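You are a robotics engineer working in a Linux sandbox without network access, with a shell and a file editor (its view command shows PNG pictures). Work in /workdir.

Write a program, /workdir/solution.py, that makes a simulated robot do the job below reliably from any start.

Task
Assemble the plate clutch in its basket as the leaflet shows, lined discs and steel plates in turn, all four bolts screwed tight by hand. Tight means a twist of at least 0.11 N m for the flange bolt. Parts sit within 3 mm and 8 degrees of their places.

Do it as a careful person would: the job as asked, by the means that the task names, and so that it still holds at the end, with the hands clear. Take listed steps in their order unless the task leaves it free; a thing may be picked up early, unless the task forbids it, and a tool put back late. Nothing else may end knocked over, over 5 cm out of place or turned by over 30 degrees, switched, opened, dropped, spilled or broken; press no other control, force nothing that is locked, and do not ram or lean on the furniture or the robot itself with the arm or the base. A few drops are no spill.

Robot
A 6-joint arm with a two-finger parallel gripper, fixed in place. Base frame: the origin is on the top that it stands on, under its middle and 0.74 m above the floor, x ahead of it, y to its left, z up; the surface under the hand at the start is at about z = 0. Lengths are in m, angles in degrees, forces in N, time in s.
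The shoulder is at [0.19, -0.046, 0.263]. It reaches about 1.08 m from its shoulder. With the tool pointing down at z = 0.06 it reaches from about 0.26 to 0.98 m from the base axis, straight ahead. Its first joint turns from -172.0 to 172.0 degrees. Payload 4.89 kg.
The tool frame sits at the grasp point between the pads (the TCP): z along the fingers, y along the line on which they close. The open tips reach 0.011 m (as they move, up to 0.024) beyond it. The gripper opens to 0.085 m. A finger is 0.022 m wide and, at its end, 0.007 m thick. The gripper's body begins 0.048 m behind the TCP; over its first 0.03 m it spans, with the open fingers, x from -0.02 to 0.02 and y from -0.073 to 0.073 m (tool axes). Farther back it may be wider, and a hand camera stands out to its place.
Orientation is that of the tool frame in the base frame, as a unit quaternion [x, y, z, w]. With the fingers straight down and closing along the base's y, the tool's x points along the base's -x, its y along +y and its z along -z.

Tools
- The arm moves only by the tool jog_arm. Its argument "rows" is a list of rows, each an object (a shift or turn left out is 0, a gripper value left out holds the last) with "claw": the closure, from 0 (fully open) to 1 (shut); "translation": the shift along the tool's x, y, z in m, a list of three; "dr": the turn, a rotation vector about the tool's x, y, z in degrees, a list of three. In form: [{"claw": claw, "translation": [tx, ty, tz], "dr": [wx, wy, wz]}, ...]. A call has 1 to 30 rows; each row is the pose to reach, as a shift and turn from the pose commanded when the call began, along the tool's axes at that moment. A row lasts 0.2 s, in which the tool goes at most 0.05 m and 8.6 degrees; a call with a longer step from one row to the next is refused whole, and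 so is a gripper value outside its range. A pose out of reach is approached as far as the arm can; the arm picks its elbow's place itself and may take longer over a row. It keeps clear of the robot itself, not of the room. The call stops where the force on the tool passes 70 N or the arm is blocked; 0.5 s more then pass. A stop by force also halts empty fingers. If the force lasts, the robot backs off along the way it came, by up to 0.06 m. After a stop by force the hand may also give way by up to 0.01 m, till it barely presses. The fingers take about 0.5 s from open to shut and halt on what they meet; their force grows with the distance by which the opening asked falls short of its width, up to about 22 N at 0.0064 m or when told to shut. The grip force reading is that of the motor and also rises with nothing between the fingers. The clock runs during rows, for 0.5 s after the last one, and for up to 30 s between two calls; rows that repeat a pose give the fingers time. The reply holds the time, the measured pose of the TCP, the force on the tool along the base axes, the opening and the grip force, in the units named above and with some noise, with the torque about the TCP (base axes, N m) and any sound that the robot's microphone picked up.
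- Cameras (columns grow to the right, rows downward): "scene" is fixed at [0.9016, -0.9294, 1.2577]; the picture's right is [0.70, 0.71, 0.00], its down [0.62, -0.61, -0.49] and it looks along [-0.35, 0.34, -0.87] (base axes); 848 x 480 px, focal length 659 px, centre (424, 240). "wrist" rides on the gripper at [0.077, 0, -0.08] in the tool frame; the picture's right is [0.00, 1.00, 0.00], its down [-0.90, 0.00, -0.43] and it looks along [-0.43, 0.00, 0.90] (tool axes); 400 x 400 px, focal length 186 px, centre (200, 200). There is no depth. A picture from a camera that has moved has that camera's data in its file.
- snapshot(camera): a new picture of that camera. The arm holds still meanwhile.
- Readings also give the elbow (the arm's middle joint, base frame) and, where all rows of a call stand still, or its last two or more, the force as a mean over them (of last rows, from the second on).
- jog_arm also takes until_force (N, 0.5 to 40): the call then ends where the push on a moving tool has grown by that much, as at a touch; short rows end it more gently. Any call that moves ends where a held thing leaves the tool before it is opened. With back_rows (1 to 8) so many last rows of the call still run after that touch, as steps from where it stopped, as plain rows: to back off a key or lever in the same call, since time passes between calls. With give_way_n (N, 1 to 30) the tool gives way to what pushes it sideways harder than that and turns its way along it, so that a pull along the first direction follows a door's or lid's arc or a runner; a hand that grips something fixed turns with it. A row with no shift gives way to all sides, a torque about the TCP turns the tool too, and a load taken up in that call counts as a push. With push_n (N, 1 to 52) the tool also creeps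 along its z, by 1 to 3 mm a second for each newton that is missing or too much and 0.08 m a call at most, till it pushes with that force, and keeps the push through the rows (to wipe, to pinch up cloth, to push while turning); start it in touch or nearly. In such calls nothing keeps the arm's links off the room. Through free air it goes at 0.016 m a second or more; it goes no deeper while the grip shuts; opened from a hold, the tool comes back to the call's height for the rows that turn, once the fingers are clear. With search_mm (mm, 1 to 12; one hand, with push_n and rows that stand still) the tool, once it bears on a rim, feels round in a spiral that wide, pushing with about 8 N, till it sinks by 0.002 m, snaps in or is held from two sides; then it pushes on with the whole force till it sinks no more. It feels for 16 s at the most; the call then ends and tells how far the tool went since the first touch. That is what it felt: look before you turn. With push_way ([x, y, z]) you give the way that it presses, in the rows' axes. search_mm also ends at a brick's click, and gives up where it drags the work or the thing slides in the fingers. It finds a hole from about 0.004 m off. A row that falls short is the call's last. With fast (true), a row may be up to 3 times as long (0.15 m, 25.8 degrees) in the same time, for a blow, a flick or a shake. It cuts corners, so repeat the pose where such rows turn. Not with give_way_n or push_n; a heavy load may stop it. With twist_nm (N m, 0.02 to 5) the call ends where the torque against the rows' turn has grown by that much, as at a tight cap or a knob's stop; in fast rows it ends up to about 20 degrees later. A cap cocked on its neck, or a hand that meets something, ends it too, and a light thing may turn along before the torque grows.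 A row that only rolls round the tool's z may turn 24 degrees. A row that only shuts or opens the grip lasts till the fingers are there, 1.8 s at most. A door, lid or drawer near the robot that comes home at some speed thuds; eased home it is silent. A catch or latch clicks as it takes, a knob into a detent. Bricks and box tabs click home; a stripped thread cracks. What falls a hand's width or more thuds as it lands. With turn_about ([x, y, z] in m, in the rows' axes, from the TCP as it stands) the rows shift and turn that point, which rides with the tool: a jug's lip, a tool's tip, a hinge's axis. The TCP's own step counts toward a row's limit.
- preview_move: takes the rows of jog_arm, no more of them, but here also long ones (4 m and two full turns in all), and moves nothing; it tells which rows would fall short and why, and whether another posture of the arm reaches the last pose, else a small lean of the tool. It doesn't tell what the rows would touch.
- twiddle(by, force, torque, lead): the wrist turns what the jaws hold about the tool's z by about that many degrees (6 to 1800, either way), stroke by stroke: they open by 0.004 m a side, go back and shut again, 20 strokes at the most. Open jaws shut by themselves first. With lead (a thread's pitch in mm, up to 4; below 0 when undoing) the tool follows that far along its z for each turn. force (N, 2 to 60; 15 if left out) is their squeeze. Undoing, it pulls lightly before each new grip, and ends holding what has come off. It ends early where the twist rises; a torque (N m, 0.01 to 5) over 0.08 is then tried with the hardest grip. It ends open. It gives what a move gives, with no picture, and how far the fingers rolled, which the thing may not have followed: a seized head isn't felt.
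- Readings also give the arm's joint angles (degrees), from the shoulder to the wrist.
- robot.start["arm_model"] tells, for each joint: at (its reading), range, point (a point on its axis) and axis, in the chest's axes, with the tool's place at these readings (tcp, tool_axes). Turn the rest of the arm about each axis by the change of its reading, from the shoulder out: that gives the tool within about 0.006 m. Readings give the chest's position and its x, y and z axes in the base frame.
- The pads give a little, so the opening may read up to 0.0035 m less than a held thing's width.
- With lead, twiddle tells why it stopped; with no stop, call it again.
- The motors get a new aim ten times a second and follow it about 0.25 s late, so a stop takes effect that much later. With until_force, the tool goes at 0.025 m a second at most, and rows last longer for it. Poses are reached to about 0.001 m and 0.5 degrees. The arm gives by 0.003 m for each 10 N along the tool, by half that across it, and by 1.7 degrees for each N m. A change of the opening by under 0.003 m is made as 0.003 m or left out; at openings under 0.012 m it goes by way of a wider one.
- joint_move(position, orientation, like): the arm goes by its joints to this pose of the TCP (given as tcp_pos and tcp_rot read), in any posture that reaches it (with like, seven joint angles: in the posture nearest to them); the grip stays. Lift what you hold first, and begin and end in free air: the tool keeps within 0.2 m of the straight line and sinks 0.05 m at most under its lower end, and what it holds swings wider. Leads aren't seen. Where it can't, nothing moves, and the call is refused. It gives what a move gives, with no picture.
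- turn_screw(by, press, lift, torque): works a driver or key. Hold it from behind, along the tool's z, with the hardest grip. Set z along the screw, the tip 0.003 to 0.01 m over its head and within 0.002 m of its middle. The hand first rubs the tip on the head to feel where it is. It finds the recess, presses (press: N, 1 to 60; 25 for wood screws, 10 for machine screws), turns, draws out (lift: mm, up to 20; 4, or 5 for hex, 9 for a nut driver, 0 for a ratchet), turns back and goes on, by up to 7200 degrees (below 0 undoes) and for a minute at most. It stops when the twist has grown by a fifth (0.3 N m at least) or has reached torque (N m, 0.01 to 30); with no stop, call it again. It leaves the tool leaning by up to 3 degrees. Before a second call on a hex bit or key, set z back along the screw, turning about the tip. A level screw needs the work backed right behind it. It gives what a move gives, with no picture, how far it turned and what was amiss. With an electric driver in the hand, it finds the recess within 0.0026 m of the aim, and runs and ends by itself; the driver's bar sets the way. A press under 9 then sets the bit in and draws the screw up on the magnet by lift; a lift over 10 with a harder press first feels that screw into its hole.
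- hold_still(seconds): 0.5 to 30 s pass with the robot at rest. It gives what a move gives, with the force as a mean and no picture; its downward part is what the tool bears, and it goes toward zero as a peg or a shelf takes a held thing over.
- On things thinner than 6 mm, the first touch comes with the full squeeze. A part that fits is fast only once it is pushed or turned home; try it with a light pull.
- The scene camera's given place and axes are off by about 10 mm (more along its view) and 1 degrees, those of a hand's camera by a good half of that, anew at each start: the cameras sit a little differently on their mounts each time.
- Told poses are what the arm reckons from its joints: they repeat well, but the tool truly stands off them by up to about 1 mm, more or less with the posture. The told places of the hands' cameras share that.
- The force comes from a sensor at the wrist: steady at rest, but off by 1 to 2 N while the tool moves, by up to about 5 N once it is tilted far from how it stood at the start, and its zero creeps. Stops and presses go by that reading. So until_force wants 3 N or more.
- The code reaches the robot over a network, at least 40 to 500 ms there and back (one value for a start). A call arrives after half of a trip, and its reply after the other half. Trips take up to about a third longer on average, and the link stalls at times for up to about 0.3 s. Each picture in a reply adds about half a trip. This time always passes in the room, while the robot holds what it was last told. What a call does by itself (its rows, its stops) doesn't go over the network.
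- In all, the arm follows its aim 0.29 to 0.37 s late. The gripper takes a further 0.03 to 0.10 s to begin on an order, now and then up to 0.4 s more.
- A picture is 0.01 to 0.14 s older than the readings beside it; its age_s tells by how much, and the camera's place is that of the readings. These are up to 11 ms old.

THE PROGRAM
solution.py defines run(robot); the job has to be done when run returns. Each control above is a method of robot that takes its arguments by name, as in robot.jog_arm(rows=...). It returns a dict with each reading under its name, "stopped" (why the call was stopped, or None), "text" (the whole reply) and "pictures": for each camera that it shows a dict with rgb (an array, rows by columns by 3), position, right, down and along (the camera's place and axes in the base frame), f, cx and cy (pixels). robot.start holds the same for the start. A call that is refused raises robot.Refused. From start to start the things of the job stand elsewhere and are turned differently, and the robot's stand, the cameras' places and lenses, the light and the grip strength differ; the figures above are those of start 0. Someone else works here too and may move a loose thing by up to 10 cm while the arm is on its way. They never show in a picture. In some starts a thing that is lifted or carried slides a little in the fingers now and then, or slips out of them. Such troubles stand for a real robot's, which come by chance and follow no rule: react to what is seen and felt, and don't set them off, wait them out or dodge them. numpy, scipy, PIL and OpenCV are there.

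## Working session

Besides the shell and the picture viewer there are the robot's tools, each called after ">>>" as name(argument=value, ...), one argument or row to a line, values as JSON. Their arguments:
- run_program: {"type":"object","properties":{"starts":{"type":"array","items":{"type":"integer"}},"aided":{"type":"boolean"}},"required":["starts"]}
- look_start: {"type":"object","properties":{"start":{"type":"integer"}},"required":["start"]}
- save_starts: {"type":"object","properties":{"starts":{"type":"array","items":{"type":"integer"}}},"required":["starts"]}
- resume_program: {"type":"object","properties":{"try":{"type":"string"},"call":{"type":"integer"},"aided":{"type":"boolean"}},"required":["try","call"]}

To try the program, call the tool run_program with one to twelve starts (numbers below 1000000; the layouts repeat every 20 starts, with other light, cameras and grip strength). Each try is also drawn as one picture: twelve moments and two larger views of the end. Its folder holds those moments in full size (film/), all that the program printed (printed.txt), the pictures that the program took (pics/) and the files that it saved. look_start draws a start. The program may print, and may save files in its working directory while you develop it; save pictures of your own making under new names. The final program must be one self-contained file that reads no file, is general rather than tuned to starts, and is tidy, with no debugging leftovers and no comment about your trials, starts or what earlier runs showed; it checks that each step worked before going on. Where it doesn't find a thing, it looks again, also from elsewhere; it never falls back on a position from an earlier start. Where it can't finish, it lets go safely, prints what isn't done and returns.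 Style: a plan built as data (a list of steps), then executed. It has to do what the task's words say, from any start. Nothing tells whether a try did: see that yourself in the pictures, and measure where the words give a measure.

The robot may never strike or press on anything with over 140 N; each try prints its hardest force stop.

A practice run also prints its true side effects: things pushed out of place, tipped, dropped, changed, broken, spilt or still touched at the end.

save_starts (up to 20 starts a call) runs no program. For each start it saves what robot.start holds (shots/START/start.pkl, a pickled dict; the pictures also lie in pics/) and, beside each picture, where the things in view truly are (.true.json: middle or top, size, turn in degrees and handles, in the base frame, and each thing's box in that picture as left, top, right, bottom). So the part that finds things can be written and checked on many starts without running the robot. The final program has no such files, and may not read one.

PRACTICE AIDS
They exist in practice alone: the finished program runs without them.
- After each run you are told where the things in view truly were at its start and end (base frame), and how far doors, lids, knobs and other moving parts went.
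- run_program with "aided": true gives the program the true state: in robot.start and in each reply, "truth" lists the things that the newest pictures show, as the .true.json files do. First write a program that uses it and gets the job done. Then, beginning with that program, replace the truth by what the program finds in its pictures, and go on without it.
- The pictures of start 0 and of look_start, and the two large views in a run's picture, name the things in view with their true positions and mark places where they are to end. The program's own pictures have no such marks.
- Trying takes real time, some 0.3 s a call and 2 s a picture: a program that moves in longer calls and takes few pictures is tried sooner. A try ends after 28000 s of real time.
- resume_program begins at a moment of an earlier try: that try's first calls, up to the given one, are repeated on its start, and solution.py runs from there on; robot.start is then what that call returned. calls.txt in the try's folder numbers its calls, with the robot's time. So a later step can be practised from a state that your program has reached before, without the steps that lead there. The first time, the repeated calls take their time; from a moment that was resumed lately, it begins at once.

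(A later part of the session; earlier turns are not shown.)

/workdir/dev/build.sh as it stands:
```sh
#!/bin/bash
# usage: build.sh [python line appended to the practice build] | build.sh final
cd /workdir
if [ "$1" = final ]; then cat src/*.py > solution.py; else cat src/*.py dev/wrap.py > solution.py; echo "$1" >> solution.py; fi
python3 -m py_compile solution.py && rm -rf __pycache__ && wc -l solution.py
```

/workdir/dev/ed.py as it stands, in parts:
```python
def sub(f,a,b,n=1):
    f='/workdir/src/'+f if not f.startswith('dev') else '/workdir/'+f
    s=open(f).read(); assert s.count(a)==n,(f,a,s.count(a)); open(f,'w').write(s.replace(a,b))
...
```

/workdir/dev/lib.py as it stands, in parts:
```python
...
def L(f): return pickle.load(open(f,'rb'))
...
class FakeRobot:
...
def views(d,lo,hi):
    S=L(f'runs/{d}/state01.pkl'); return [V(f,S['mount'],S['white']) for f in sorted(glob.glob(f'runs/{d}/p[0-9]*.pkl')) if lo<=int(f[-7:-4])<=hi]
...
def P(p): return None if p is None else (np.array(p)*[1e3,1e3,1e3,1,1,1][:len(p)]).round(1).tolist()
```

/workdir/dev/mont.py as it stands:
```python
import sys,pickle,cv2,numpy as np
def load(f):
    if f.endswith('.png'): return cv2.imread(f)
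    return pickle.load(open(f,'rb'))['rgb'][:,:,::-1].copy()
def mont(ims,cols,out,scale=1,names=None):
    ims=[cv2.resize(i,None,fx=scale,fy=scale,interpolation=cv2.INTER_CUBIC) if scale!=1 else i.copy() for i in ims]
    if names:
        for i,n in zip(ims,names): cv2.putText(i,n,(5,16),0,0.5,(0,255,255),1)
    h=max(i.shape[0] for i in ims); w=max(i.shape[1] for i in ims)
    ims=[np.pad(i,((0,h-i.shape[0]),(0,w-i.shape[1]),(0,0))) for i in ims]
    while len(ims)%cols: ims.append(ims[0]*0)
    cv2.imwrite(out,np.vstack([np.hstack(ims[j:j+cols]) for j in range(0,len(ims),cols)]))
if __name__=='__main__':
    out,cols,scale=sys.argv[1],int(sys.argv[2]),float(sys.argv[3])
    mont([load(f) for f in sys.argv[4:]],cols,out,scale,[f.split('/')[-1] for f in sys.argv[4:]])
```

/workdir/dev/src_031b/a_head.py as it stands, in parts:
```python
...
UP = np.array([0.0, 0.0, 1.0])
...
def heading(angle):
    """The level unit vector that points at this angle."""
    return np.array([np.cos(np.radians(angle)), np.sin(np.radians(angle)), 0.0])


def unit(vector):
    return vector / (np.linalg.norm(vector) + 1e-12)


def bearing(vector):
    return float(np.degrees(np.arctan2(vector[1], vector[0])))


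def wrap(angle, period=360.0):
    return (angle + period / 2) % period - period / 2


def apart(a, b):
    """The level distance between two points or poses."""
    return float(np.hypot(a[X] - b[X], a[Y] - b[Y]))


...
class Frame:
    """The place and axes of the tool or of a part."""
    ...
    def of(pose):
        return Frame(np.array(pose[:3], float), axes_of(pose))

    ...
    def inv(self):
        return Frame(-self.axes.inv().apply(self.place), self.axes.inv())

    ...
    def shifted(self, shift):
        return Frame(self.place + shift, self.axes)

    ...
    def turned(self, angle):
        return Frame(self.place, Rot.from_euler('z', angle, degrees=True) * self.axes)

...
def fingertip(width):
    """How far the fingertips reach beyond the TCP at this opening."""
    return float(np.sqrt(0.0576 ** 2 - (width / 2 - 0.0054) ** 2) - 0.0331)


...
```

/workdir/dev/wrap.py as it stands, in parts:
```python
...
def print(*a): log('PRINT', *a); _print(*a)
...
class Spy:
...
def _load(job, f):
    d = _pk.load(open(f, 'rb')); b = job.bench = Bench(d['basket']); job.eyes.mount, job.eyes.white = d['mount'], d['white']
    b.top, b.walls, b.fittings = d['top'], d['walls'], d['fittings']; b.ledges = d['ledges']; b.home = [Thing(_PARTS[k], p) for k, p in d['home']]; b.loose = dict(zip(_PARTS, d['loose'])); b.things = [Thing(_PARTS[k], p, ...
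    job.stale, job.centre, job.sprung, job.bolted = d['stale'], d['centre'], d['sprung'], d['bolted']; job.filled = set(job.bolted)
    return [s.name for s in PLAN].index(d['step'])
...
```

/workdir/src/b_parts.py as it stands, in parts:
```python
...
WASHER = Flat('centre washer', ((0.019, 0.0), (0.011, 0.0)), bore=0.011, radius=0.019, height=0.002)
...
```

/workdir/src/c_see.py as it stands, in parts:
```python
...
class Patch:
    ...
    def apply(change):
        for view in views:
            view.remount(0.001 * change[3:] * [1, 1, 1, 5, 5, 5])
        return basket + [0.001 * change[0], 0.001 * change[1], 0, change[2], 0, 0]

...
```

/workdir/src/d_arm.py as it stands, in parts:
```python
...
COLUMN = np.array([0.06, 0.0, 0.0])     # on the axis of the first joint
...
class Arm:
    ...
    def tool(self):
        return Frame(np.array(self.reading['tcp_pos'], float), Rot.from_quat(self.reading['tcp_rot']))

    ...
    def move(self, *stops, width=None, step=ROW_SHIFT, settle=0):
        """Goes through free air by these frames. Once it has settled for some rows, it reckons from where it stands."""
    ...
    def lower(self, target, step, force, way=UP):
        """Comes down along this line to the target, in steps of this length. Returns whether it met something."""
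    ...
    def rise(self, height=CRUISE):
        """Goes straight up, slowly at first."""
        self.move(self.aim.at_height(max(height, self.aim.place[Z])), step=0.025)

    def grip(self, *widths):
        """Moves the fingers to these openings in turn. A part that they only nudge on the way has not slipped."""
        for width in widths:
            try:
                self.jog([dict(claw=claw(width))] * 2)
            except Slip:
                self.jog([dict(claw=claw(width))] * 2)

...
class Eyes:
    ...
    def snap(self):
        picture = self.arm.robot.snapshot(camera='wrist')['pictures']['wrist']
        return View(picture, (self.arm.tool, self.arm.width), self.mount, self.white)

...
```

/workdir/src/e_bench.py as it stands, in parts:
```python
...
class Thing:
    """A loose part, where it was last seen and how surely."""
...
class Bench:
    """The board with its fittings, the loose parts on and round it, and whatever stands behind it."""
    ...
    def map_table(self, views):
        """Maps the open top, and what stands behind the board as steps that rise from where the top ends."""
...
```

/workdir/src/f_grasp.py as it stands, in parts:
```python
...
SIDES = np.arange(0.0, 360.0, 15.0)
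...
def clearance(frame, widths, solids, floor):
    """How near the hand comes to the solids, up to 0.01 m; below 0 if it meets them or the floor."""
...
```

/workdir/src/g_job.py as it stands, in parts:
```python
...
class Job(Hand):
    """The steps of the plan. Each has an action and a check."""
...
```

View /workdir/runs/040_start149/film.png

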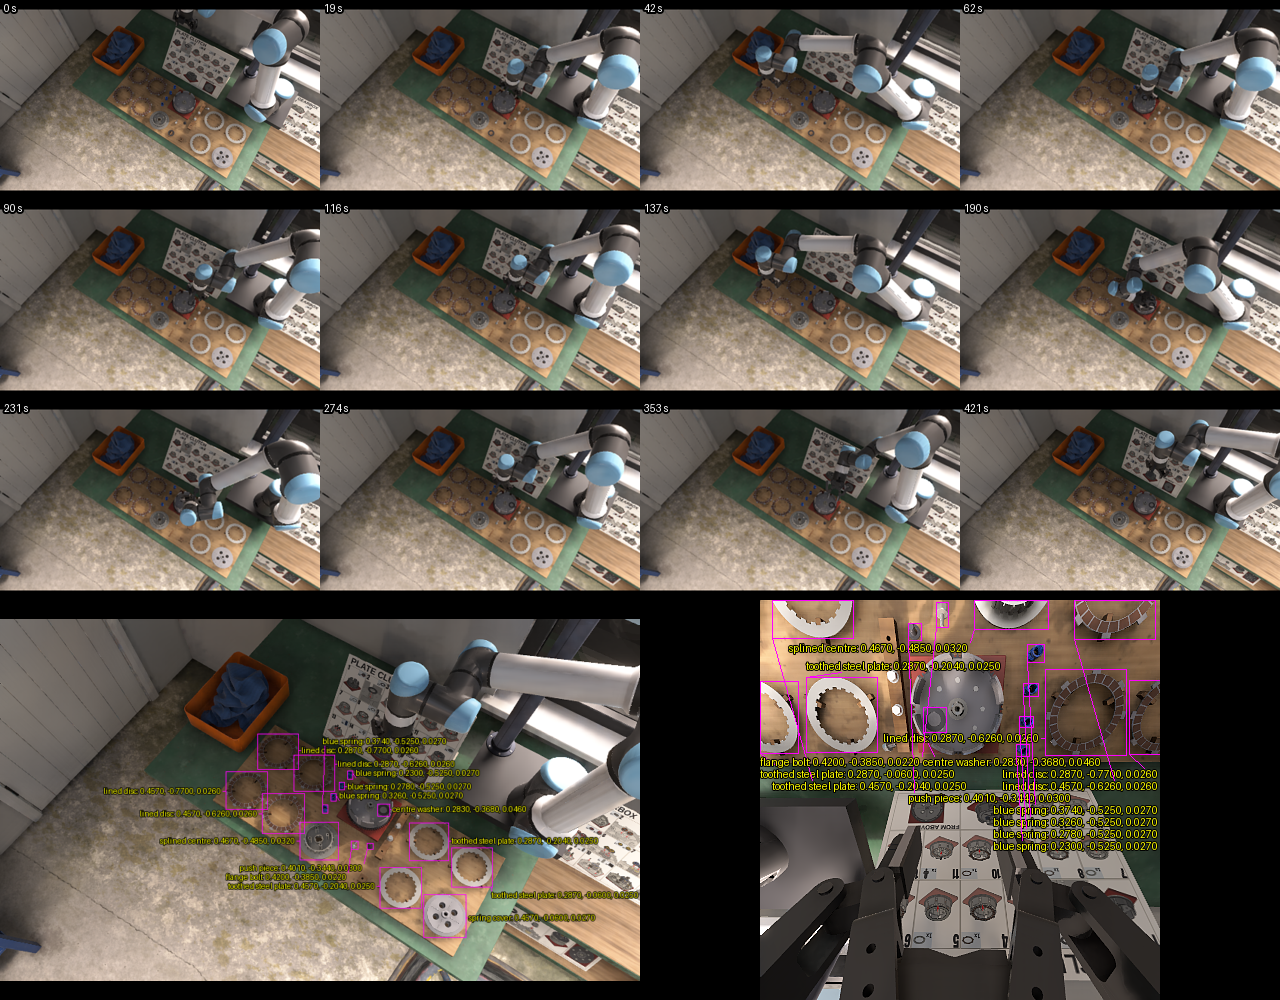

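```bash
cd /workdir; cat dev/x1.py; cat dev/lib.py; cat dev/ed.py; grep -l 'leant on' runs/*/log.txt; for f in $(grep -l 'leant on' runs/*/log.txt); do grep -m2 'leant on' $f | cut -c1-150; done
```

```text
def run(robot):
    robot = Spy(robot); job = Job(robot); _load(job, '/workdir/runs/033_start141/state01.pkl'); arm, b = job.arm, job.bench
    b.walls = b.on_board([solid(-0.5, 0, 0.01, 0.01, 0.01)])
    def where():
        job.eyes.snap(); t = [t for t in Spy.truth if t['name'] == 'centre washer'][0]; return np.array([*t['centre'], 0, 0, 0]), t['tilt']
    p2 = where()[0]
    for lean, dx in product((-30, -45), (0.0, 0.0015, -0.0015)):
        pose = p2.copy(); pose[Z] = 0.0465; th = Thing(WASHER, pose); side = bearing(pose[:3] - b.basket[:3])
        f = Frame.tool([0, 0, 0], side, lean); cs = f.apply(box((-0.011, 0.011), (0.0,), (fingertip(0.038),))); c = cs[cs[:, Z].argmin()]
        f = f.shifted(np.array([*pose[:2], 0.0457]) - c + dx * heading(side))
        room = clearance(f, (0.044,), b.solids(0.0455, th), 0.04)
        if room < 0: print(lean, 'room', room); continue
        arm.move(f.at_height(0.12), width=0.044); arm.move(f.shifted(0.006 * UP), settle=1)
        out = []
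        def rec():
            cs = arm.tool.apply(box((-0.011, 0.011), (0.0,), (fingertip(arm.width),))); c = cs[cs[:, Z].argmin()]
            out.append('%.1f/%.1f,%.1f/%.0f/g%.0f' % (arm.width * 1000, (c - pose[:3]) @ heading(side) * 1000, c[Z] * 1000, arm.reading['ft_force'][2], arm.reading['grasp_force']))
        try:
            arm.grip(0.0405)
            arm.lower(f.shifted(-0.004 * UP), 0.001, 3.0); rec()
            arm.grip(0.0365); rec(); arm.grip(0.032); rec()
            arm.move(arm.aim.shifted(0.008 * UP), step=0.004, settle=1); rec()
        except Slip: out.append('slip')
        p2, t2 = where()
        print(lean, dx, 'room %.1f' % (room * 1000), *out, 'LIFTED' if p2[Z] > 0.049 else '', t2)
        if p2[Z] > 0.049:
            arm.move(f.shifted(0.001 * UP), step=0.003); arm.grip(0.044); p2 = where()[0]
    arm.rise()
import sys,glob,pickle,json,os
sys.path.insert(0,'/workdir/dev')
from mont import mont
for _f in sorted(glob.glob('/workdir/src/[a-y]_*.py')): exec(compile(open(_f).read(),_f,'exec'))
def L(f): return pickle.load(open(f,'rb'))
def V(f,mount=(0,)*6,white=(1,1,1)):
    c=L(f) if isinstance(f,str) else f
    hand=(Frame(np.array(c['tcp_pos']),Rot.from_quat(c['tcp_rot'])),c['width']) if c.get('tcp_pos') is not None and c['rgb'].shape[1]==400 else None
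    return View(c,hand,mount,white)
def draw(v,items,scale=3,crop=None,mask=False):
    im=cv2.resize(np.asarray(v.picture['rgb'])[:,:,::-1].copy(),None,fx=scale,fy=scale,interpolation=cv2.INTER_CUBIC)
    if mask:
        m=cv2.resize(v.clear,None,fx=scale,fy=scale); cs,_=cv2.findContours((m>0.5).astype(np.uint8),cv2.RETR_LIST,1); cv2.drawContours(im,cs,-1,(0,255,255),1)
    allp=[]
    for part,pose in items:
        px=v.project(placed(part.edges[:,:3] if isinstance(part,Flat) else part.rims.reshape(-1,3),np.array(pose,float))); allp.append(px)
        for p in px:
            if abs(p).max()<2000: cv2.circle(im,tuple(np.rint(((p+0.5)*scale-0.5)*16).astype(int)),14,(0,0,255),-1,cv2.LINE_AA,4)
    if crop:
        c=(np.vstack(allp).min(0)+np.vstack(allp).max(0))/2*scale; im=cv2.getRectSubPix(im,(crop,crop),(float(round(c[0]))-.5,float(round(c[1]))-.5))
    return im
def truth(s): return json.load(open(f'/workdir/shots/{s%20}/pics/000_scene.true.json'))['things']
np.set_printoptions(suppress=True,linewidth=200,precision=4)
RUNS=sorted(glob.glob('/workdir/runs/02[01]_start1??'))
def RV(d,n,I=None):
    I=I or L(d+'/info.pkl'); return V(d+f'/p{n:03d}.pkl',I['mount'],I['white'])
def survey_views(d):
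    I=L(d+'/info.pkl'); ns=[int(f[-7:-4]) for f in sorted(glob.glob(d+'/p[0-9]*.pkl'))]
    return I,[RV(d,n,I) for n in ns if I['n0']<n<=I['n1']]
class FakeRobot:
    def __init__(s,b):
        f=Frame.tool([b[0],b[1],0.165],0); j1=bearing(f.place-COLUMN)-np.degrees(np.arcsin(0.133/apart(f.place,COLUMN)))
        s.start=dict(tcp_pos=f.place,tcp_rot=f.axes.as_quat(),width=0.05); s.start['joint angles']=[0]*6+[wrap(j1+180)]
    def preview_move(s,rows): return dict(text='')
PARTS=[WASHER, CENTRE, DISC, PLATE, COVER, PUSH_PIECE, SPRING, BOLT]
def job_of(f):
    d=L(f); j=Job(FakeRobot(d['basket'])); b=j.bench=Bench(d['basket']); j.eyes.mount,j.eyes.white=d['mount'],d['white']
    b.top,b.walls=d['top'],np.array([np.append(w,-1.0)[:8] for w in d['walls']]); b.things=[Thing(PARTS[k],p,s) for k,p,s in d['things']]; j.centre=d['centre']
    if 'ledges' in d: b.ledges,b.fittings,b.loose=d['ledges'],d['fittings'],dict(zip(PARTS,d['loose']))
    return j
def views(d,lo,hi):
    S=L(f'runs/{d}/state01.pkl'); return [V(f,S['mount'],S['white']) for f in sorted(glob.glob(f'runs/{d}/p[0-9]*.pkl')) if lo<=int(f[-7:-4])<=hi]
def show(v,p,sc=3,n=330): return draw(v,[(Flat('x',((0.0001,0.0),)),np.array([*p[:3],0,0,0]))],sc,n)
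def P(p): return None if p is None else (np.array(p)*[1e3,1e3,1e3,1,1,1][:len(p)]).round(1).tolist()
def sub(f,a,b,n=1):
    f='/workdir/src/'+f if not f.startswith('dev') else '/workdir/'+f
    s=open(f).read(); assert s.count(a)==n,(f,a,s.count(a)); open(f,'w').write(s.replace(a,b))
def between(f,a,b,new):
    f='/workdir/src/'+f if not f.startswith('dev') else '/workdir/'+f
    s=open(f).read(); assert s.count(a)==1,(f,a,s.count(a)); i=s.index(a); j=s.index(b,i+1) if b else len(s); open(f,'w').write(s[:i]+new+s[j:])
runs/031_start131/log.txt
runs/039_start141/log.txt
runs/040_start141/log.txt
runs/040_start149/log.txt
322 t544 8 until=4.0 [ 280.5 -475.7   50.5] s0 l0 j100 F [0.5, 0.1, 0.2] Tz 0.01 w26.4 g0 the forearm leant on something, up to 4 N
568 t1051 7 until=4.0 [ 296.9 -224.1   37.6] s81 l0 j31 F [0.4, -0.3, -0.4] Tz -0.01 w27.1 g0 the forearm leant on something, up to 4 N
3 t100 2 [ 327.9 -417.3   75.6] s-5 l45 j90 F [1.0, 0.2, -0.6] Tz -0.06 w43.6 g0 the forearm leant on something, up to 4 N
6 t106 10 until=3.0 [ 328.3 -418.6   69.3] s-5 l45 j90 F [-0.1, -0.3, -0.8] Tz 0.0 w40.7 g0 the forearm leant on something, up to 5 N stopped in row 9
50 t102 17 [ 323.5 -413.6  104.4] s0 l52 j76 F [0.7, 0.1, -0.6] Tz 0.0 w44.9 g0 the forearm leant on something, up to 44 N hardest press of base, trun
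52 t106 8 until=4.0 [ 323.7 -415.1   68.7] s0 l52 j76 F [0.1, 0.4, -1.5] Tz -0.05 w44.9 g0 the forearm leant on something, up to 5 N hardest press of 
135 t293 16 [ 275.1 -371.6  107.3] s15 l45 j54 F [-0.1, -0.4, 0.0] Tz 0.08 w45.1 g0 the forearm leant on something, up to 55 N hardest press of base, 
136 t294 1 [ 275.6 -369.3  107.6] s15 l45 j54 F [-0.2, -0.7, -0.2] Tz 0.1 w45.1 g0 the forearm leant on something, up to 54 N hardest press of base, t
```

```bash
cd /workdir; cat > dev/t15.py <<'E'
exec(open('dev/lib.py').read())
import re
def pts(f):
    w=f.apply([0,0,-0.24]); a=w-COLUMN; s=bearing(a)-np.degrees(np.arcsin(0.133/np.hypot(*a[:2]))); n=heading(s-90)
    w1=w-0.1*unit(np.cross(n,f.axes.apply(UP))); return np.array([w,w1,w1+0.127*n,w1+0.17*n])
for run,pl,side,lean,F in (('031_start131',[280.5,-475.7,50.5],0,0,4),('031_start131',[296.9,-224.1,37.6],81,0,4),('040_start141',[323.5,-413.6,104.4],0,-52,44),('040_start141',[323.7,-415.1,68.7],0,-52,5),('040_start141',[327.9,-417.3,75.6],-5,-45,4),('040_start149',[275.1,-371.6,107.3],15,-45,55),('040_start149',[267.8,-376.2,129.6],15,-52,72)):
    S=L(f'runs/{run}/state02.pkl') if os.path.exists(f'runs/{run}/state02.pkl') else None
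    if S is None:
        S=L(f'runs/{run}/state01.pkl'); b=Bench(S['basket']); b.map_table(views(run,10,30)); S['walls']=b.walls
    B=Frame.of(S['basket']); w=B.inv().apply(np.array(S['walls'])[::8,:3])
    print(run,F,P(S['basket'][:4]),'\n',(B.inv().apply(pts(Frame.tool(np.array(pl)/1000,side,lean)))*1000).round().tolist())
    print('  foot',[(int(y*1000),int(x*1000+50)) for x,y,_ in w[::4]])
d=L('shots/0/start.pkl'); print(d['arm_model'])
E
python3 dev/t15.py; grep -n -B3 -A3 'leant on' runs/031_start131/log.txt | cut -c1-220
```

```text
031_start131 4 [347.4, -365.1, 0.0, 0.3] 
 [[-67.0, -110.0, 290.0], [-85.0, -12.0, 290.0], [-210.0, -34.0, 290.0], [-252.0, -41.0, 290.0]]
  foot [(-437, -353), (-365, -353), (-293, -353), (-221, -116), (-149, -110), (-77, -110), (-5, -98), (66, -95), (138, -95), (210, -272), (282, -272), (354, -236), (426, -254)]
031_start131 4 [347.4, -365.1, 0.0, 0.3] 
 [[-50.0, 141.0, 278.0], [-88.0, 234.0, 278.0], [-205.0, 186.0, 278.0], [-245.0, 169.0, 278.0]]
  foot [(-437, -353), (-365, -353), (-293, -353), (-221, -116), (-149, -110), (-77, -110), (-5, -98), (66, -95), (138, -95), (210, -272), (282, -272), (354, -236), (426, -254)]
040_start141 44 [296.4, -415.1, 0.0, 0.0] 
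 [[-162.0, 2.0, 252.0], [-148.0, 99.0, 270.0], [-274.0, 117.0, 270.0], [-316.0, 123.0, 270.0]]
  foot [(-437, -528), (-365, -528), (-293, -522), (-221, -143), (-149, -146), (-77, -152), (-5, -155), (66, -158), (138, -170), (210, -293), (282, -344), (354, -203), (426, -185)]
040_start141 5 [296.4, -415.1, 0.0, 0.0] 
 [[-162.0, 0.0, 216.0], [-148.0, 97.0, 234.0], [-274.0, 116.0, 234.0], [-316.0, 122.0, 234.0]]
  foot [(-437, -528), (-365, -528), (-293, -522), (-221, -143), (-149, -146), (-77, -152), (-5, -155), (66, -158), (138, -170), (210, -293), (282, -344), (354, -203), (426, -185)]
040_start141 4 [296.4, -415.1, 0.0, 0.0] 
 [[-138.0, 13.0, 245.0], [-129.0, 112.0, 245.0], [-256.0, 123.0, 245.0], [-298.0, 127.0, 245.0]]
  foot [(-437, -528), (-365, -528), (-293, -522), (-221, -143), (-149, -146), (-77, -152), (-5, -155), (66, -158), (138, -170), (210, -293), (282, -344), (354, -203), (426, -185)]
040_start149 55 [296.9, -414.2, 0.0, -0.6] 
 [[-186.0, -3.0, 277.0], [-168.0, 86.0, 318.0], [-293.0, 111.0, 318.0], [-335.0, 119.0, 318.0]]
  foot [(-437, -431), (-365, -434), (-293, -434), (-221, -155), (-149, -155), (-77, -155), (-5, -158), (66, -158), (138, -158), (210, -356), (282, -320), (354, -209), (426, -191)]
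040_start149 72 [296.9, -414.2, 0.0, -0.6] 
 [[-212.0, -13.0, 277.0], [-191.0, 69.0, 331.0], [-314.0, 100.0, 331.0], [-356.0, 111.0, 331.0]]
  foot [(-437, -431), (-365, -434), (-293, -434), (-221, -155), (-149, -155), (-77, -155), (-5, -158), (66, -158), (138, -158), (210, -356), (282, -320), (354, -209), (426, -191)]
{'at': [-109.44, 9.82, 0.0, 92.17, 102.02, 89.99, -109.4], 'range': [[-170.0, 170.0], [-95.0, 112.0], [0.0, 0.0], [2.0, 164.0], [-66.0, 273.0], [-170.0, 170.0], [-175.0, 175.0]], 'point': [[0.06, 0.0, 0.0], [0.1901, -0.0459, 0.0], [0.1901, -0.0459, 0.0], [0.0425, -0.0707, 0.4188], [-0.0851, -0.4323, 0.3373], [0.0346, -0.4746, 0.3373], [0.0013, -0.5689, 0.2374]], 'axis': [[0.0, 0.0, 1.0], [0.943, -0.3328, 0.0], [0.0, 0.0, 0.0], [0.943, -0.3328, 0.0], [-0.943, 0.3328, 0.0], [0.3328, 0.943, -0.0005], [-0.0001, -0.0005, -1.0]], 'slides': [False, False, False, False, False, False, False], 'tcp': [0.0013, -0.569, 0.0953], 'tool_axes': [[-1.0, 0.0006, 0.0001], [0.0006, 1.0, -0.0005], [-0.0001, -0.0005, -1.0]]}
441-320 SNAP
442-# confirm [ 280.6 -475.5   27.     0.     0.     0. ] err [ 0.6 -0.5  0. ] yaw -90.0 tilt 0
443-321 t541 1 [ 280.4 -475.5   86.3] s0 l0 j100 F [0.2, -0.1, 0.3] Tz 0.01 w26.4 g0
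444:322 t544 8 until=4.0 [ 280.5 -475.7   50.5] s0 l0 j100 F [0.5, 0.1, 0.2] Tz 0.01 w26.4 g0 the forearm leant on something, up to 4 N
445-323 t545 2 [ 280.4 -475.7   50.5] s0 l0 j100 F [0.4, 0.3, 0.1] Tz 0.0 w18.4 g0
446-324 t547 2 [ 280.4 -475.7   50.6] s0 l0 j100 F [0.2, 0.7, 0.6] Tz 0.01 w16.1 g23
447-325 t548 5 [ 280.1 -475.2  164.3] s0 l0 j100 F [0.3, 0.2, -0.6] Tz 0.0 w16.1 g24
--
749-566 SNAP
750-# confirm [ 298.  -230.1   21.5  230.9  101.5    0. ] err [-67.  115.9 -66.5] yaw 166.9 tilt 0
751-567 t1049 1 [ 297.  -224.1   72.5] s81 l0 j31 F [0.1, -0.2, -0.4] Tz 0.01 w27.1 g0
752:568 t1051 7 until=4.0 [ 296.9 -224.1   37.6] s81 l0 j31 F [0.4, -0.3, -0.4] Tz -0.01 w27.1 g0 the forearm leant on something, up to 4 N
753-569 t1053 2 [ 296.9 -224.2   37.7] s81 l0 j31 F [0.2, -0.1, -0.6] Tz 0.0 w21.1 g0
754-570 t1054 2 [ 296.9 -224.    37.7] s81 l0 j31 F [0.5, 0.7, -0.5] Tz -0.01 w17.3 g24
755-571 t1056 6 [ 296.7 -223.8  164.8] s81 l0 j31 F [0.3, -0.8, -1.0] Tz -0.01 w17.3 g24
```

```bash
cd /workdir; grep -n 'take centre washer \[ 440.3' -B3 -A3 runs/040_start155/log.txt | cut -c1-170; sed -n '140,146p' runs/040_start155/calls.txt | cut -c1-100
cat > dev/x1.py <<'E'
def run(robot):
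    robot = Spy(robot); job = Job(robot); _load(job, '/workdir/runs/040_start155/state01.pkl'); arm, b = job.arm, job.bench
    def where():
        job.eyes.snap(); t = [t for t in Spy.truth if t['name'] == 'centre washer'][0]; return np.array([*t['centre'], 0, 0, 0]), t['tilt']
    p2 = home = where()[0]; side = -175
    for lean, dx in [(l, d) for _ in range(2) for l in (-45, -55, -35) for d in (0.001, 0.0025, 0.004, 0.0055)]:
        pose = p2.copy()
        if apart(pose, home) > 0.015: print('lost', pose); break
        f = Frame.tool([*pose[:2], 0.0125] + dx * heading(side), side, lean); f = f.shifted(-f.axes.apply([-0.011, 0, fingertip(0.0375)]))
        arm.move(f.shifted(0.02 * UP), width=0.045); arm.move(f.shifted(0.004 * UP), settle=1)
        out = []
        def rec():
            c = arm.tool.apply([-0.011, 0, fingertip(arm.width)])
            out.append('%.1f/%.1f,%.1f/g%.0f' % (arm.width * 1000, (c - pose[:3]) @ heading(side) * 1000, c[Z] * 1000, arm.reading['grasp_force']))
        ok = False
        try:
            arm.lower(f.shifted(-0.004 * UP), 0.001, 3.0)
            arm.grip(0.0405, 0.0365, 0.031); rec(); took = arm.tool
            up = took.shifted(0.012 * UP)
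            arm.move(up, step=0.006); out.append('up')
            arm.move(up.turned(16), up.turned(-16), up.shifted(0.03 * heading(side + 90)), up, settle=10); out.append('%.1f' % (arm.width * 1000))
            ok = arm.width > 0.034
            arm.move(took.shifted((home - pose)[:3] * [1, 1, 0] + 0.001 * UP), step=0.004)
        except Slip: out.append('slip')
        arm.grip(0.045); arm.move(arm.aim.shifted(0.02 * UP))
        p2, t2 = where()
        print(lean, dx, *out, 'OK' if ok else '')
    arm.rise()
E
dev/build.sh "$(cat dev/x1.py)"
```

```text
173-139 SNAP
174-# things d disc [337, -575, 26, 0, 0] 0.79 | d disc [507, -575, 26, 0, 0] 0.83 | d disc [337, -719, 26, 0, 0] 0.79 | d disc [506, -719, 26, 0, 0] 0.84 |  plate [336, 
175-140 preview every row is in reach
176:# take centre washer [ 440.3 -341.1   13.     0.4    0.     0. ] awk 0.2 side -175 tilt 45 room 6.2
177-141 t270 22 [ 453.4 -309.3  165.6] s170 l0 j-43 F [0.4, 0.5, -0.2] Tz -0.02 w45.3 g0
178-142 t274 15 [ 448.4 -340.2   69.8] s-175 l45 j-38 F [-2.2, 0.5, 1.2] Tz 0.1 w45.3 g0
179-143 SNAP
140 264.8 s preview_move
141 270.1 s jog_arm
142 273.9 s jog_arm
143 274.0 s snapshot
144 275.1 s jog_arm
145 277.3 s jog_arm
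146 278.8 s jog_arm
2031 solution.py
```

>>> resume_program(
  try="040_start155",
  call=142,
  aided=true,
)

```text
start 155: the program ran to its end; ended at 314 s after 27 calls; force stops 0; side effects: none; picture: runs/041_start155/film.png
truly, at the start (base frame, m): centre washer middle [0.547, -0.33, 0.021], turned 90.0 degrees; splined centre middle [0.517, -0.435, 0.032], turned 90.0 degrees; lined disc middle [0.337, -0.576, 0.026], turned 90.0 degrees; toothed steel plate middle [0.337, -0.154, 0.025], turned 90.0 degrees; lined disc middle [0.337, -0.72, 0.026], turned 90.0 degrees; toothed steel plate middle [0.337, -0.01, 0.025], turned 90.0 degrees; lined disc middle [0.507, -0.576, 0.026], turned 90.0 degrees; toothed steel plate middle [0.507, -0.154, 0.025], turned 90.0 degrees; lined disc middle [0.507, -0.72, 0.026], turned 90.0 degrees; push piece middle [0.506, -0.263, 0.03], turned 173.0 degrees; spring cover middle [0.507, -0.01, 0.027], turned 90.0 degrees; blue spring middle [0.409, -0.467, 0.027], turned -117.0 degrees; blue spring middle [0.376, -0.475, 0.027], turned 90.0 degrees; blue spring middle [0.256, -0.471, 0.027], turned 150.0 degrees; blue spring middle [0.294, -0.474, 0.027], turned 10.0 degrees; flange bolt middle [0.447, -0.284, 0.022], turned -141.0 degrees
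truly, at the end (base frame, m): centre washer middle [0.444, -0.361, 0.013], turned -39.0 degrees; splined centre middle [0.517, -0.435, 0.032], turned 90.0 degrees; lined disc middle [0.337, -0.576, 0.026], turned 90.0 degrees; toothed steel plate middle [0.337, -0.154, 0.025], turned 90.0 degrees; lined disc middle [0.337, -0.72, 0.026], turned 90.0 degrees; toothed steel plate middle [0.337, -0.01, 0.025], turned 90.0 degrees; lined disc middle [0.507, -0.576, 0.026], turned 90.0 degrees; toothed steel plate middle [0.507, -0.154, 0.025], turned 90.0 degrees; lined disc middle [0.507, -0.72, 0.026], turned 90.0 degrees; spring cover middle [0.507, -0.01, 0.027], turned 90.0 degrees; blue spring middle [0.409, -0.467, 0.027], turned -117.0 degrees; blue spring middle [0.376, -0.475, 0.027], turned 90.0 degrees; blue spring middle [0.256, -0.471, 0.027], turned 150.0 degrees; blue spring middle [0.294, -0.474, 0.027], turned 10.0 degrees; flange bolt middle [0.396, -0.255, 0.026], turned 90.0 degrees; flange bolt middle [0.348, -0.255, 0.026], turned 90.0 degrees
-45 0.001 38.1/0.8,12.4/g37 up 37.5 OK
-45 0.0025 37.5/1.7,12.4/g37 up slip 
lost [ 0.4 -0.4  0.   0.   0.   0. ]
```

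```bash
cd /workdir; python3 - <<'E'
exec(open('dev/ed.py').read())
sub('dev/x1.py',"for _ in range(2) for l in (-45, -55, -35) for d in (0.001, 0.0025, 0.004, 0.0055)]","for _ in range(2) for l in (-45, -58, -32) for d in (-0.001, 0.0005, 0.002, 0.0035)]")
sub('dev/x1.py',"> 0.015:","> 0.03:")
sub('dev/x1.py',"up = took.shifted(0.012 * UP)","up = took.shifted(0.008 * UP)")
sub('dev/x1.py',"up.shifted(0.03 * heading(side + 90)), up, settle=10)","up.shifted(0.003 * UP), up, up.turned(16), up, settle=14)")
E
dev/build.sh "$(cat dev/x1.py)"
```

```text
2031 solution.py
```

>>> resume_program(
  try="040_start155",
  call=142,
  aided=true,
)

```text
start 155: the program ran to its end; ended at 756 s after 305 calls; force stops 0; side effects: none; picture: runs/042_start155/film.png
truly, at the start (base frame, m): centre washer middle [0.547, -0.33, 0.021], turned 90.0 degrees; splined centre middle [0.517, -0.435, 0.032], turned 90.0 degrees; lined disc middle [0.337, -0.576, 0.026], turned 90.0 degrees; toothed steel plate middle [0.337, -0.154, 0.025], turned 90.0 degrees; lined disc middle [0.337, -0.72, 0.026], turned 90.0 degrees; toothed steel plate middle [0.337, -0.01, 0.025], turned 90.0 degrees; lined disc middle [0.507, -0.576, 0.026], turned 90.0 degrees; toothed steel plate middle [0.507, -0.154, 0.025], turned 90.0 degrees; lined disc middle [0.507, -0.72, 0.026], turned 90.0 degrees; push piece middle [0.506, -0.263, 0.03], turned 173.0 degrees; spring cover middle [0.507, -0.01, 0.027], turned 90.0 degrees; blue spring middle [0.409, -0.467, 0.027], turned -117.0 degrees; blue spring middle [0.376, -0.475, 0.027], turned 90.0 degrees; blue spring middle [0.256, -0.471, 0.027], turned 150.0 degrees; blue spring middle [0.294, -0.474, 0.027], turned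 10.0 degrees; flange bolt middle [0.447, -0.284, 0.022], turned -141.0 degrees
truly, at the end (base frame, m): centre washer middle [0.441, -0.341, 0.013], turned -49.0 degrees; splined centre middle [0.517, -0.435, 0.032], turned 90.0 degrees; lined disc middle [0.337, -0.576, 0.026], turned 90.0 degrees; toothed steel plate middle [0.337, -0.154, 0.025], turned 90.0 degrees; lined disc middle [0.337, -0.72, 0.026], turned 90.0 degrees; toothed steel plate middle [0.337, -0.01, 0.025], turned 90.0 degrees; lined disc middle [0.507, -0.576, 0.026], turned 90.0 degrees; toothed steel plate middle [0.507, -0.154, 0.025], turned 90.0 degrees; lined disc middle [0.507, -0.72, 0.026], turned 90.0 degrees; spring cover middle [0.507, -0.01, 0.027], turned 90.0 degrees; blue spring middle [0.409, -0.467, 0.027], turned -117.0 degrees; blue spring middle [0.376, -0.475, 0.027], turned 90.0 degrees; blue spring middle [0.256, -0.471, 0.027], turned 150.0 degrees; blue spring middle [0.294, -0.474, 0.027], turned 10.0 degrees; flange bolt middle [0.396, -0.255, 0.026], turned 90.0 degrees; flange bolt middle [0.348, -0.255, 0.026], turned 90.0 degrees
-45 -0.001 37.5/-1.1,12.4/g32 up 37.2 OK
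-45 0.0005 37.5/0.3,12.5/g37 slip 
-45 0.002 37.5/1.2,12.3/g38 up 37.5 OK
-45 0.0035 37.5/2.6,12.2/g37 up 37.5 OK
-58 -0.001 37.2/-1.0,12.5/g35 slip 
-58 0.0005 37.5/0.3,12.6/g39 up 37.5 OK
-58 0.002 38.1/1.4,12.3/g39 up 38.1 OK
-58 0.0035 38.1/3.7,12.6/g40 slip 
-32 -0.001 37.2/-1.1,12.4/g30 up slip 
-32 0.0005 37.5/0.3,12.5/g36 up 37.5 OK
-32 0.002 31.9/2.2,15.8/g1 up 31.6 
-32 0.0035 31.3/3.5,16.7/g1 up 30.7 
-45 -0.001 37.2/-1.4,12.9/g24 up slip 
-45 0.0005 37.5/0.3,12.6/g36 up 37.5 OK
-45 0.002 37.5/1.7,12.6/g38 up slip 
-45 0.0035 37.5/3.9,12.3/g39 up 37.5 OK
-58 -0.001 37.2/-1.7,12.7/g38 up 37.2 OK
-58 0.0005 37.5/0.5,12.6/g37 up slip 
-58 0.002 37.5/1.4,12.6/g37 up 37.5 OK
-58 0.0035 37.5/3.1,12.5/g38 up 37.5 OK
-32 -0.001 37.5/-1.3,12.6/g37 up 37.2 OK
-32 0.0005 31.3/0.5,14.9/g1 up 31.3 
-32 0.002 31.6/1.5,15.5/g0 up 31.3 
-32 0.0035 31.3/3.4,16.7/g1 up 30.7
```

```bash
cd /workdir; grep -A6 'insert centre washer \[  -0.8' runs/040_start145/log.txt | cut -c1-170; cat > dev/t16.py <<'E'
exec(open('dev/lib.py').read())
S=L('runs/040_start145/state01.pkl'); j=Job(FakeRobot(S['basket'])); b=j.bench=Bench(S['basket']); b.map_table(views('040_start145',10,30))
fr=Frame.of([-0.0008,0,0.0171,-33.6,-38.4,-158.])
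solids=b.solids(0)
for z in np.linspace(0.054,0.0605,4):
    row=[]
    for yaw in SIDES[::2]:
        f=Frame.of([*b.basket[:2],z,yaw,0,0])*fr.inv()
        row.append('%d:%.1f'%(wrap(f.side),1000*clearance(f,(0.0375,0.048),solids,0)))
    print(z,f.tilt,*row)
print(f.axes.apply([1,0,0]),f.axes.apply([0,1,0]))
for r in (0.03,0.033,0.036,0.039,0.042,0.0435):
    th=Thing(WASHER,np.array([*(b.basket[:2]+r*heading(150)[:2]),0.0465,0,0,0])); row=[]
    for lean in (-45,-52,-58,-64):
        best=(-9,0)
        for side in range(100,205,5):
            f=Frame.tool([*th.pose[:2],0.046]+0.002*heading(side),side,lean); f=f.shifted(-f.axes.apply([-0.011,0,fingertip(0.0375)]))
            best=max(best,(round(1000*clearance(f,(0.045,0.0375),b.solids(0.0455),0.0455),1),side))
        row.append(best)
    print(r,row)
E
python3 dev/t16.py
```

```text
# insert centre washer [  -0.8    0.    17.1  -33.6  -38.4 -158. ]
PRINT centre washer: the hand has no room to put the centre washer in
54 t105 1 [ 355.8 -422.4  165. ] s-40 l12 j153 F [0.5, -0.9, -0.4] Tz -0.03 w37.4 g18
55 t106 2 [ 352.  -393.6  178.9] s-40 l12 j154 F [0.2, -0.5, 0.1] Tz -0.03 w37.4 g19
# DROP centre washer off 29
56 t108 2 [ 352.  -393.7  178.8] s-40 l12 j154 F [0.4, -0.5, 0.1] Tz -0.01 w49.0 g0
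# lay down
0.054 43.39555936933709 -25:-2.9 4:-2.9 34:-2.9 64:-2.9 94:-2.9 124:-2.9 154:-2.9 -175:-2.9 -145:-2.9 -115:-2.9 -85:-2.9 -55:-2.9
0.05616666666666666 43.39555936933709 -25:-1.9 4:-1.9 34:-1.9 64:-1.9 94:-1.9 124:-1.9 154:-1.9 -175:-1.9 -145:-1.9 -115:-1.9 -85:-1.9 -55:-1.9
0.058333333333333334 43.39555936933709 -25:-1.9 4:-1.9 34:-1.9 64:-1.9 94:-1.9 124:-1.9 154:-1.9 -175:-1.9 -145:-1.9 -115:-1.9 -85:-1.9 -55:-1.9
0.0605 43.39555936933709 -25:-0.7 4:-0.7 34:-0.7 64:-0.7 94:-0.7 124:-0.7 154:-0.7 -175:-0.7 -145:-0.7 -115:-0.7 -85:-0.7 -55:-0.7
[ 0.4057 -0.6029  0.687 ] [-0.8261 -0.5635 -0.0067]
0.03 [(7.2, 150), (4.2, 150), (-1.1, 150), (-1.8, 160)]
0.033 [(4.6, 150), (4.6, 150), (-0.4, 150), (-2.0, 165)]
0.036 [(2.0, 150), (3.8, 150), (-1.1, 150), (-2.1, 155)]
0.039 [(-0.6, 150), (1.2, 150), (-0.9, 160), (-1.3, 150)]
0.042 [(-2.2, 200), (-1.4, 150), (0.3, 150), (-1.8, 165)]
0.0435 [(-2.1, 150), (-2.0, 150), (-1.0, 150), (-1.8, 150)]
```

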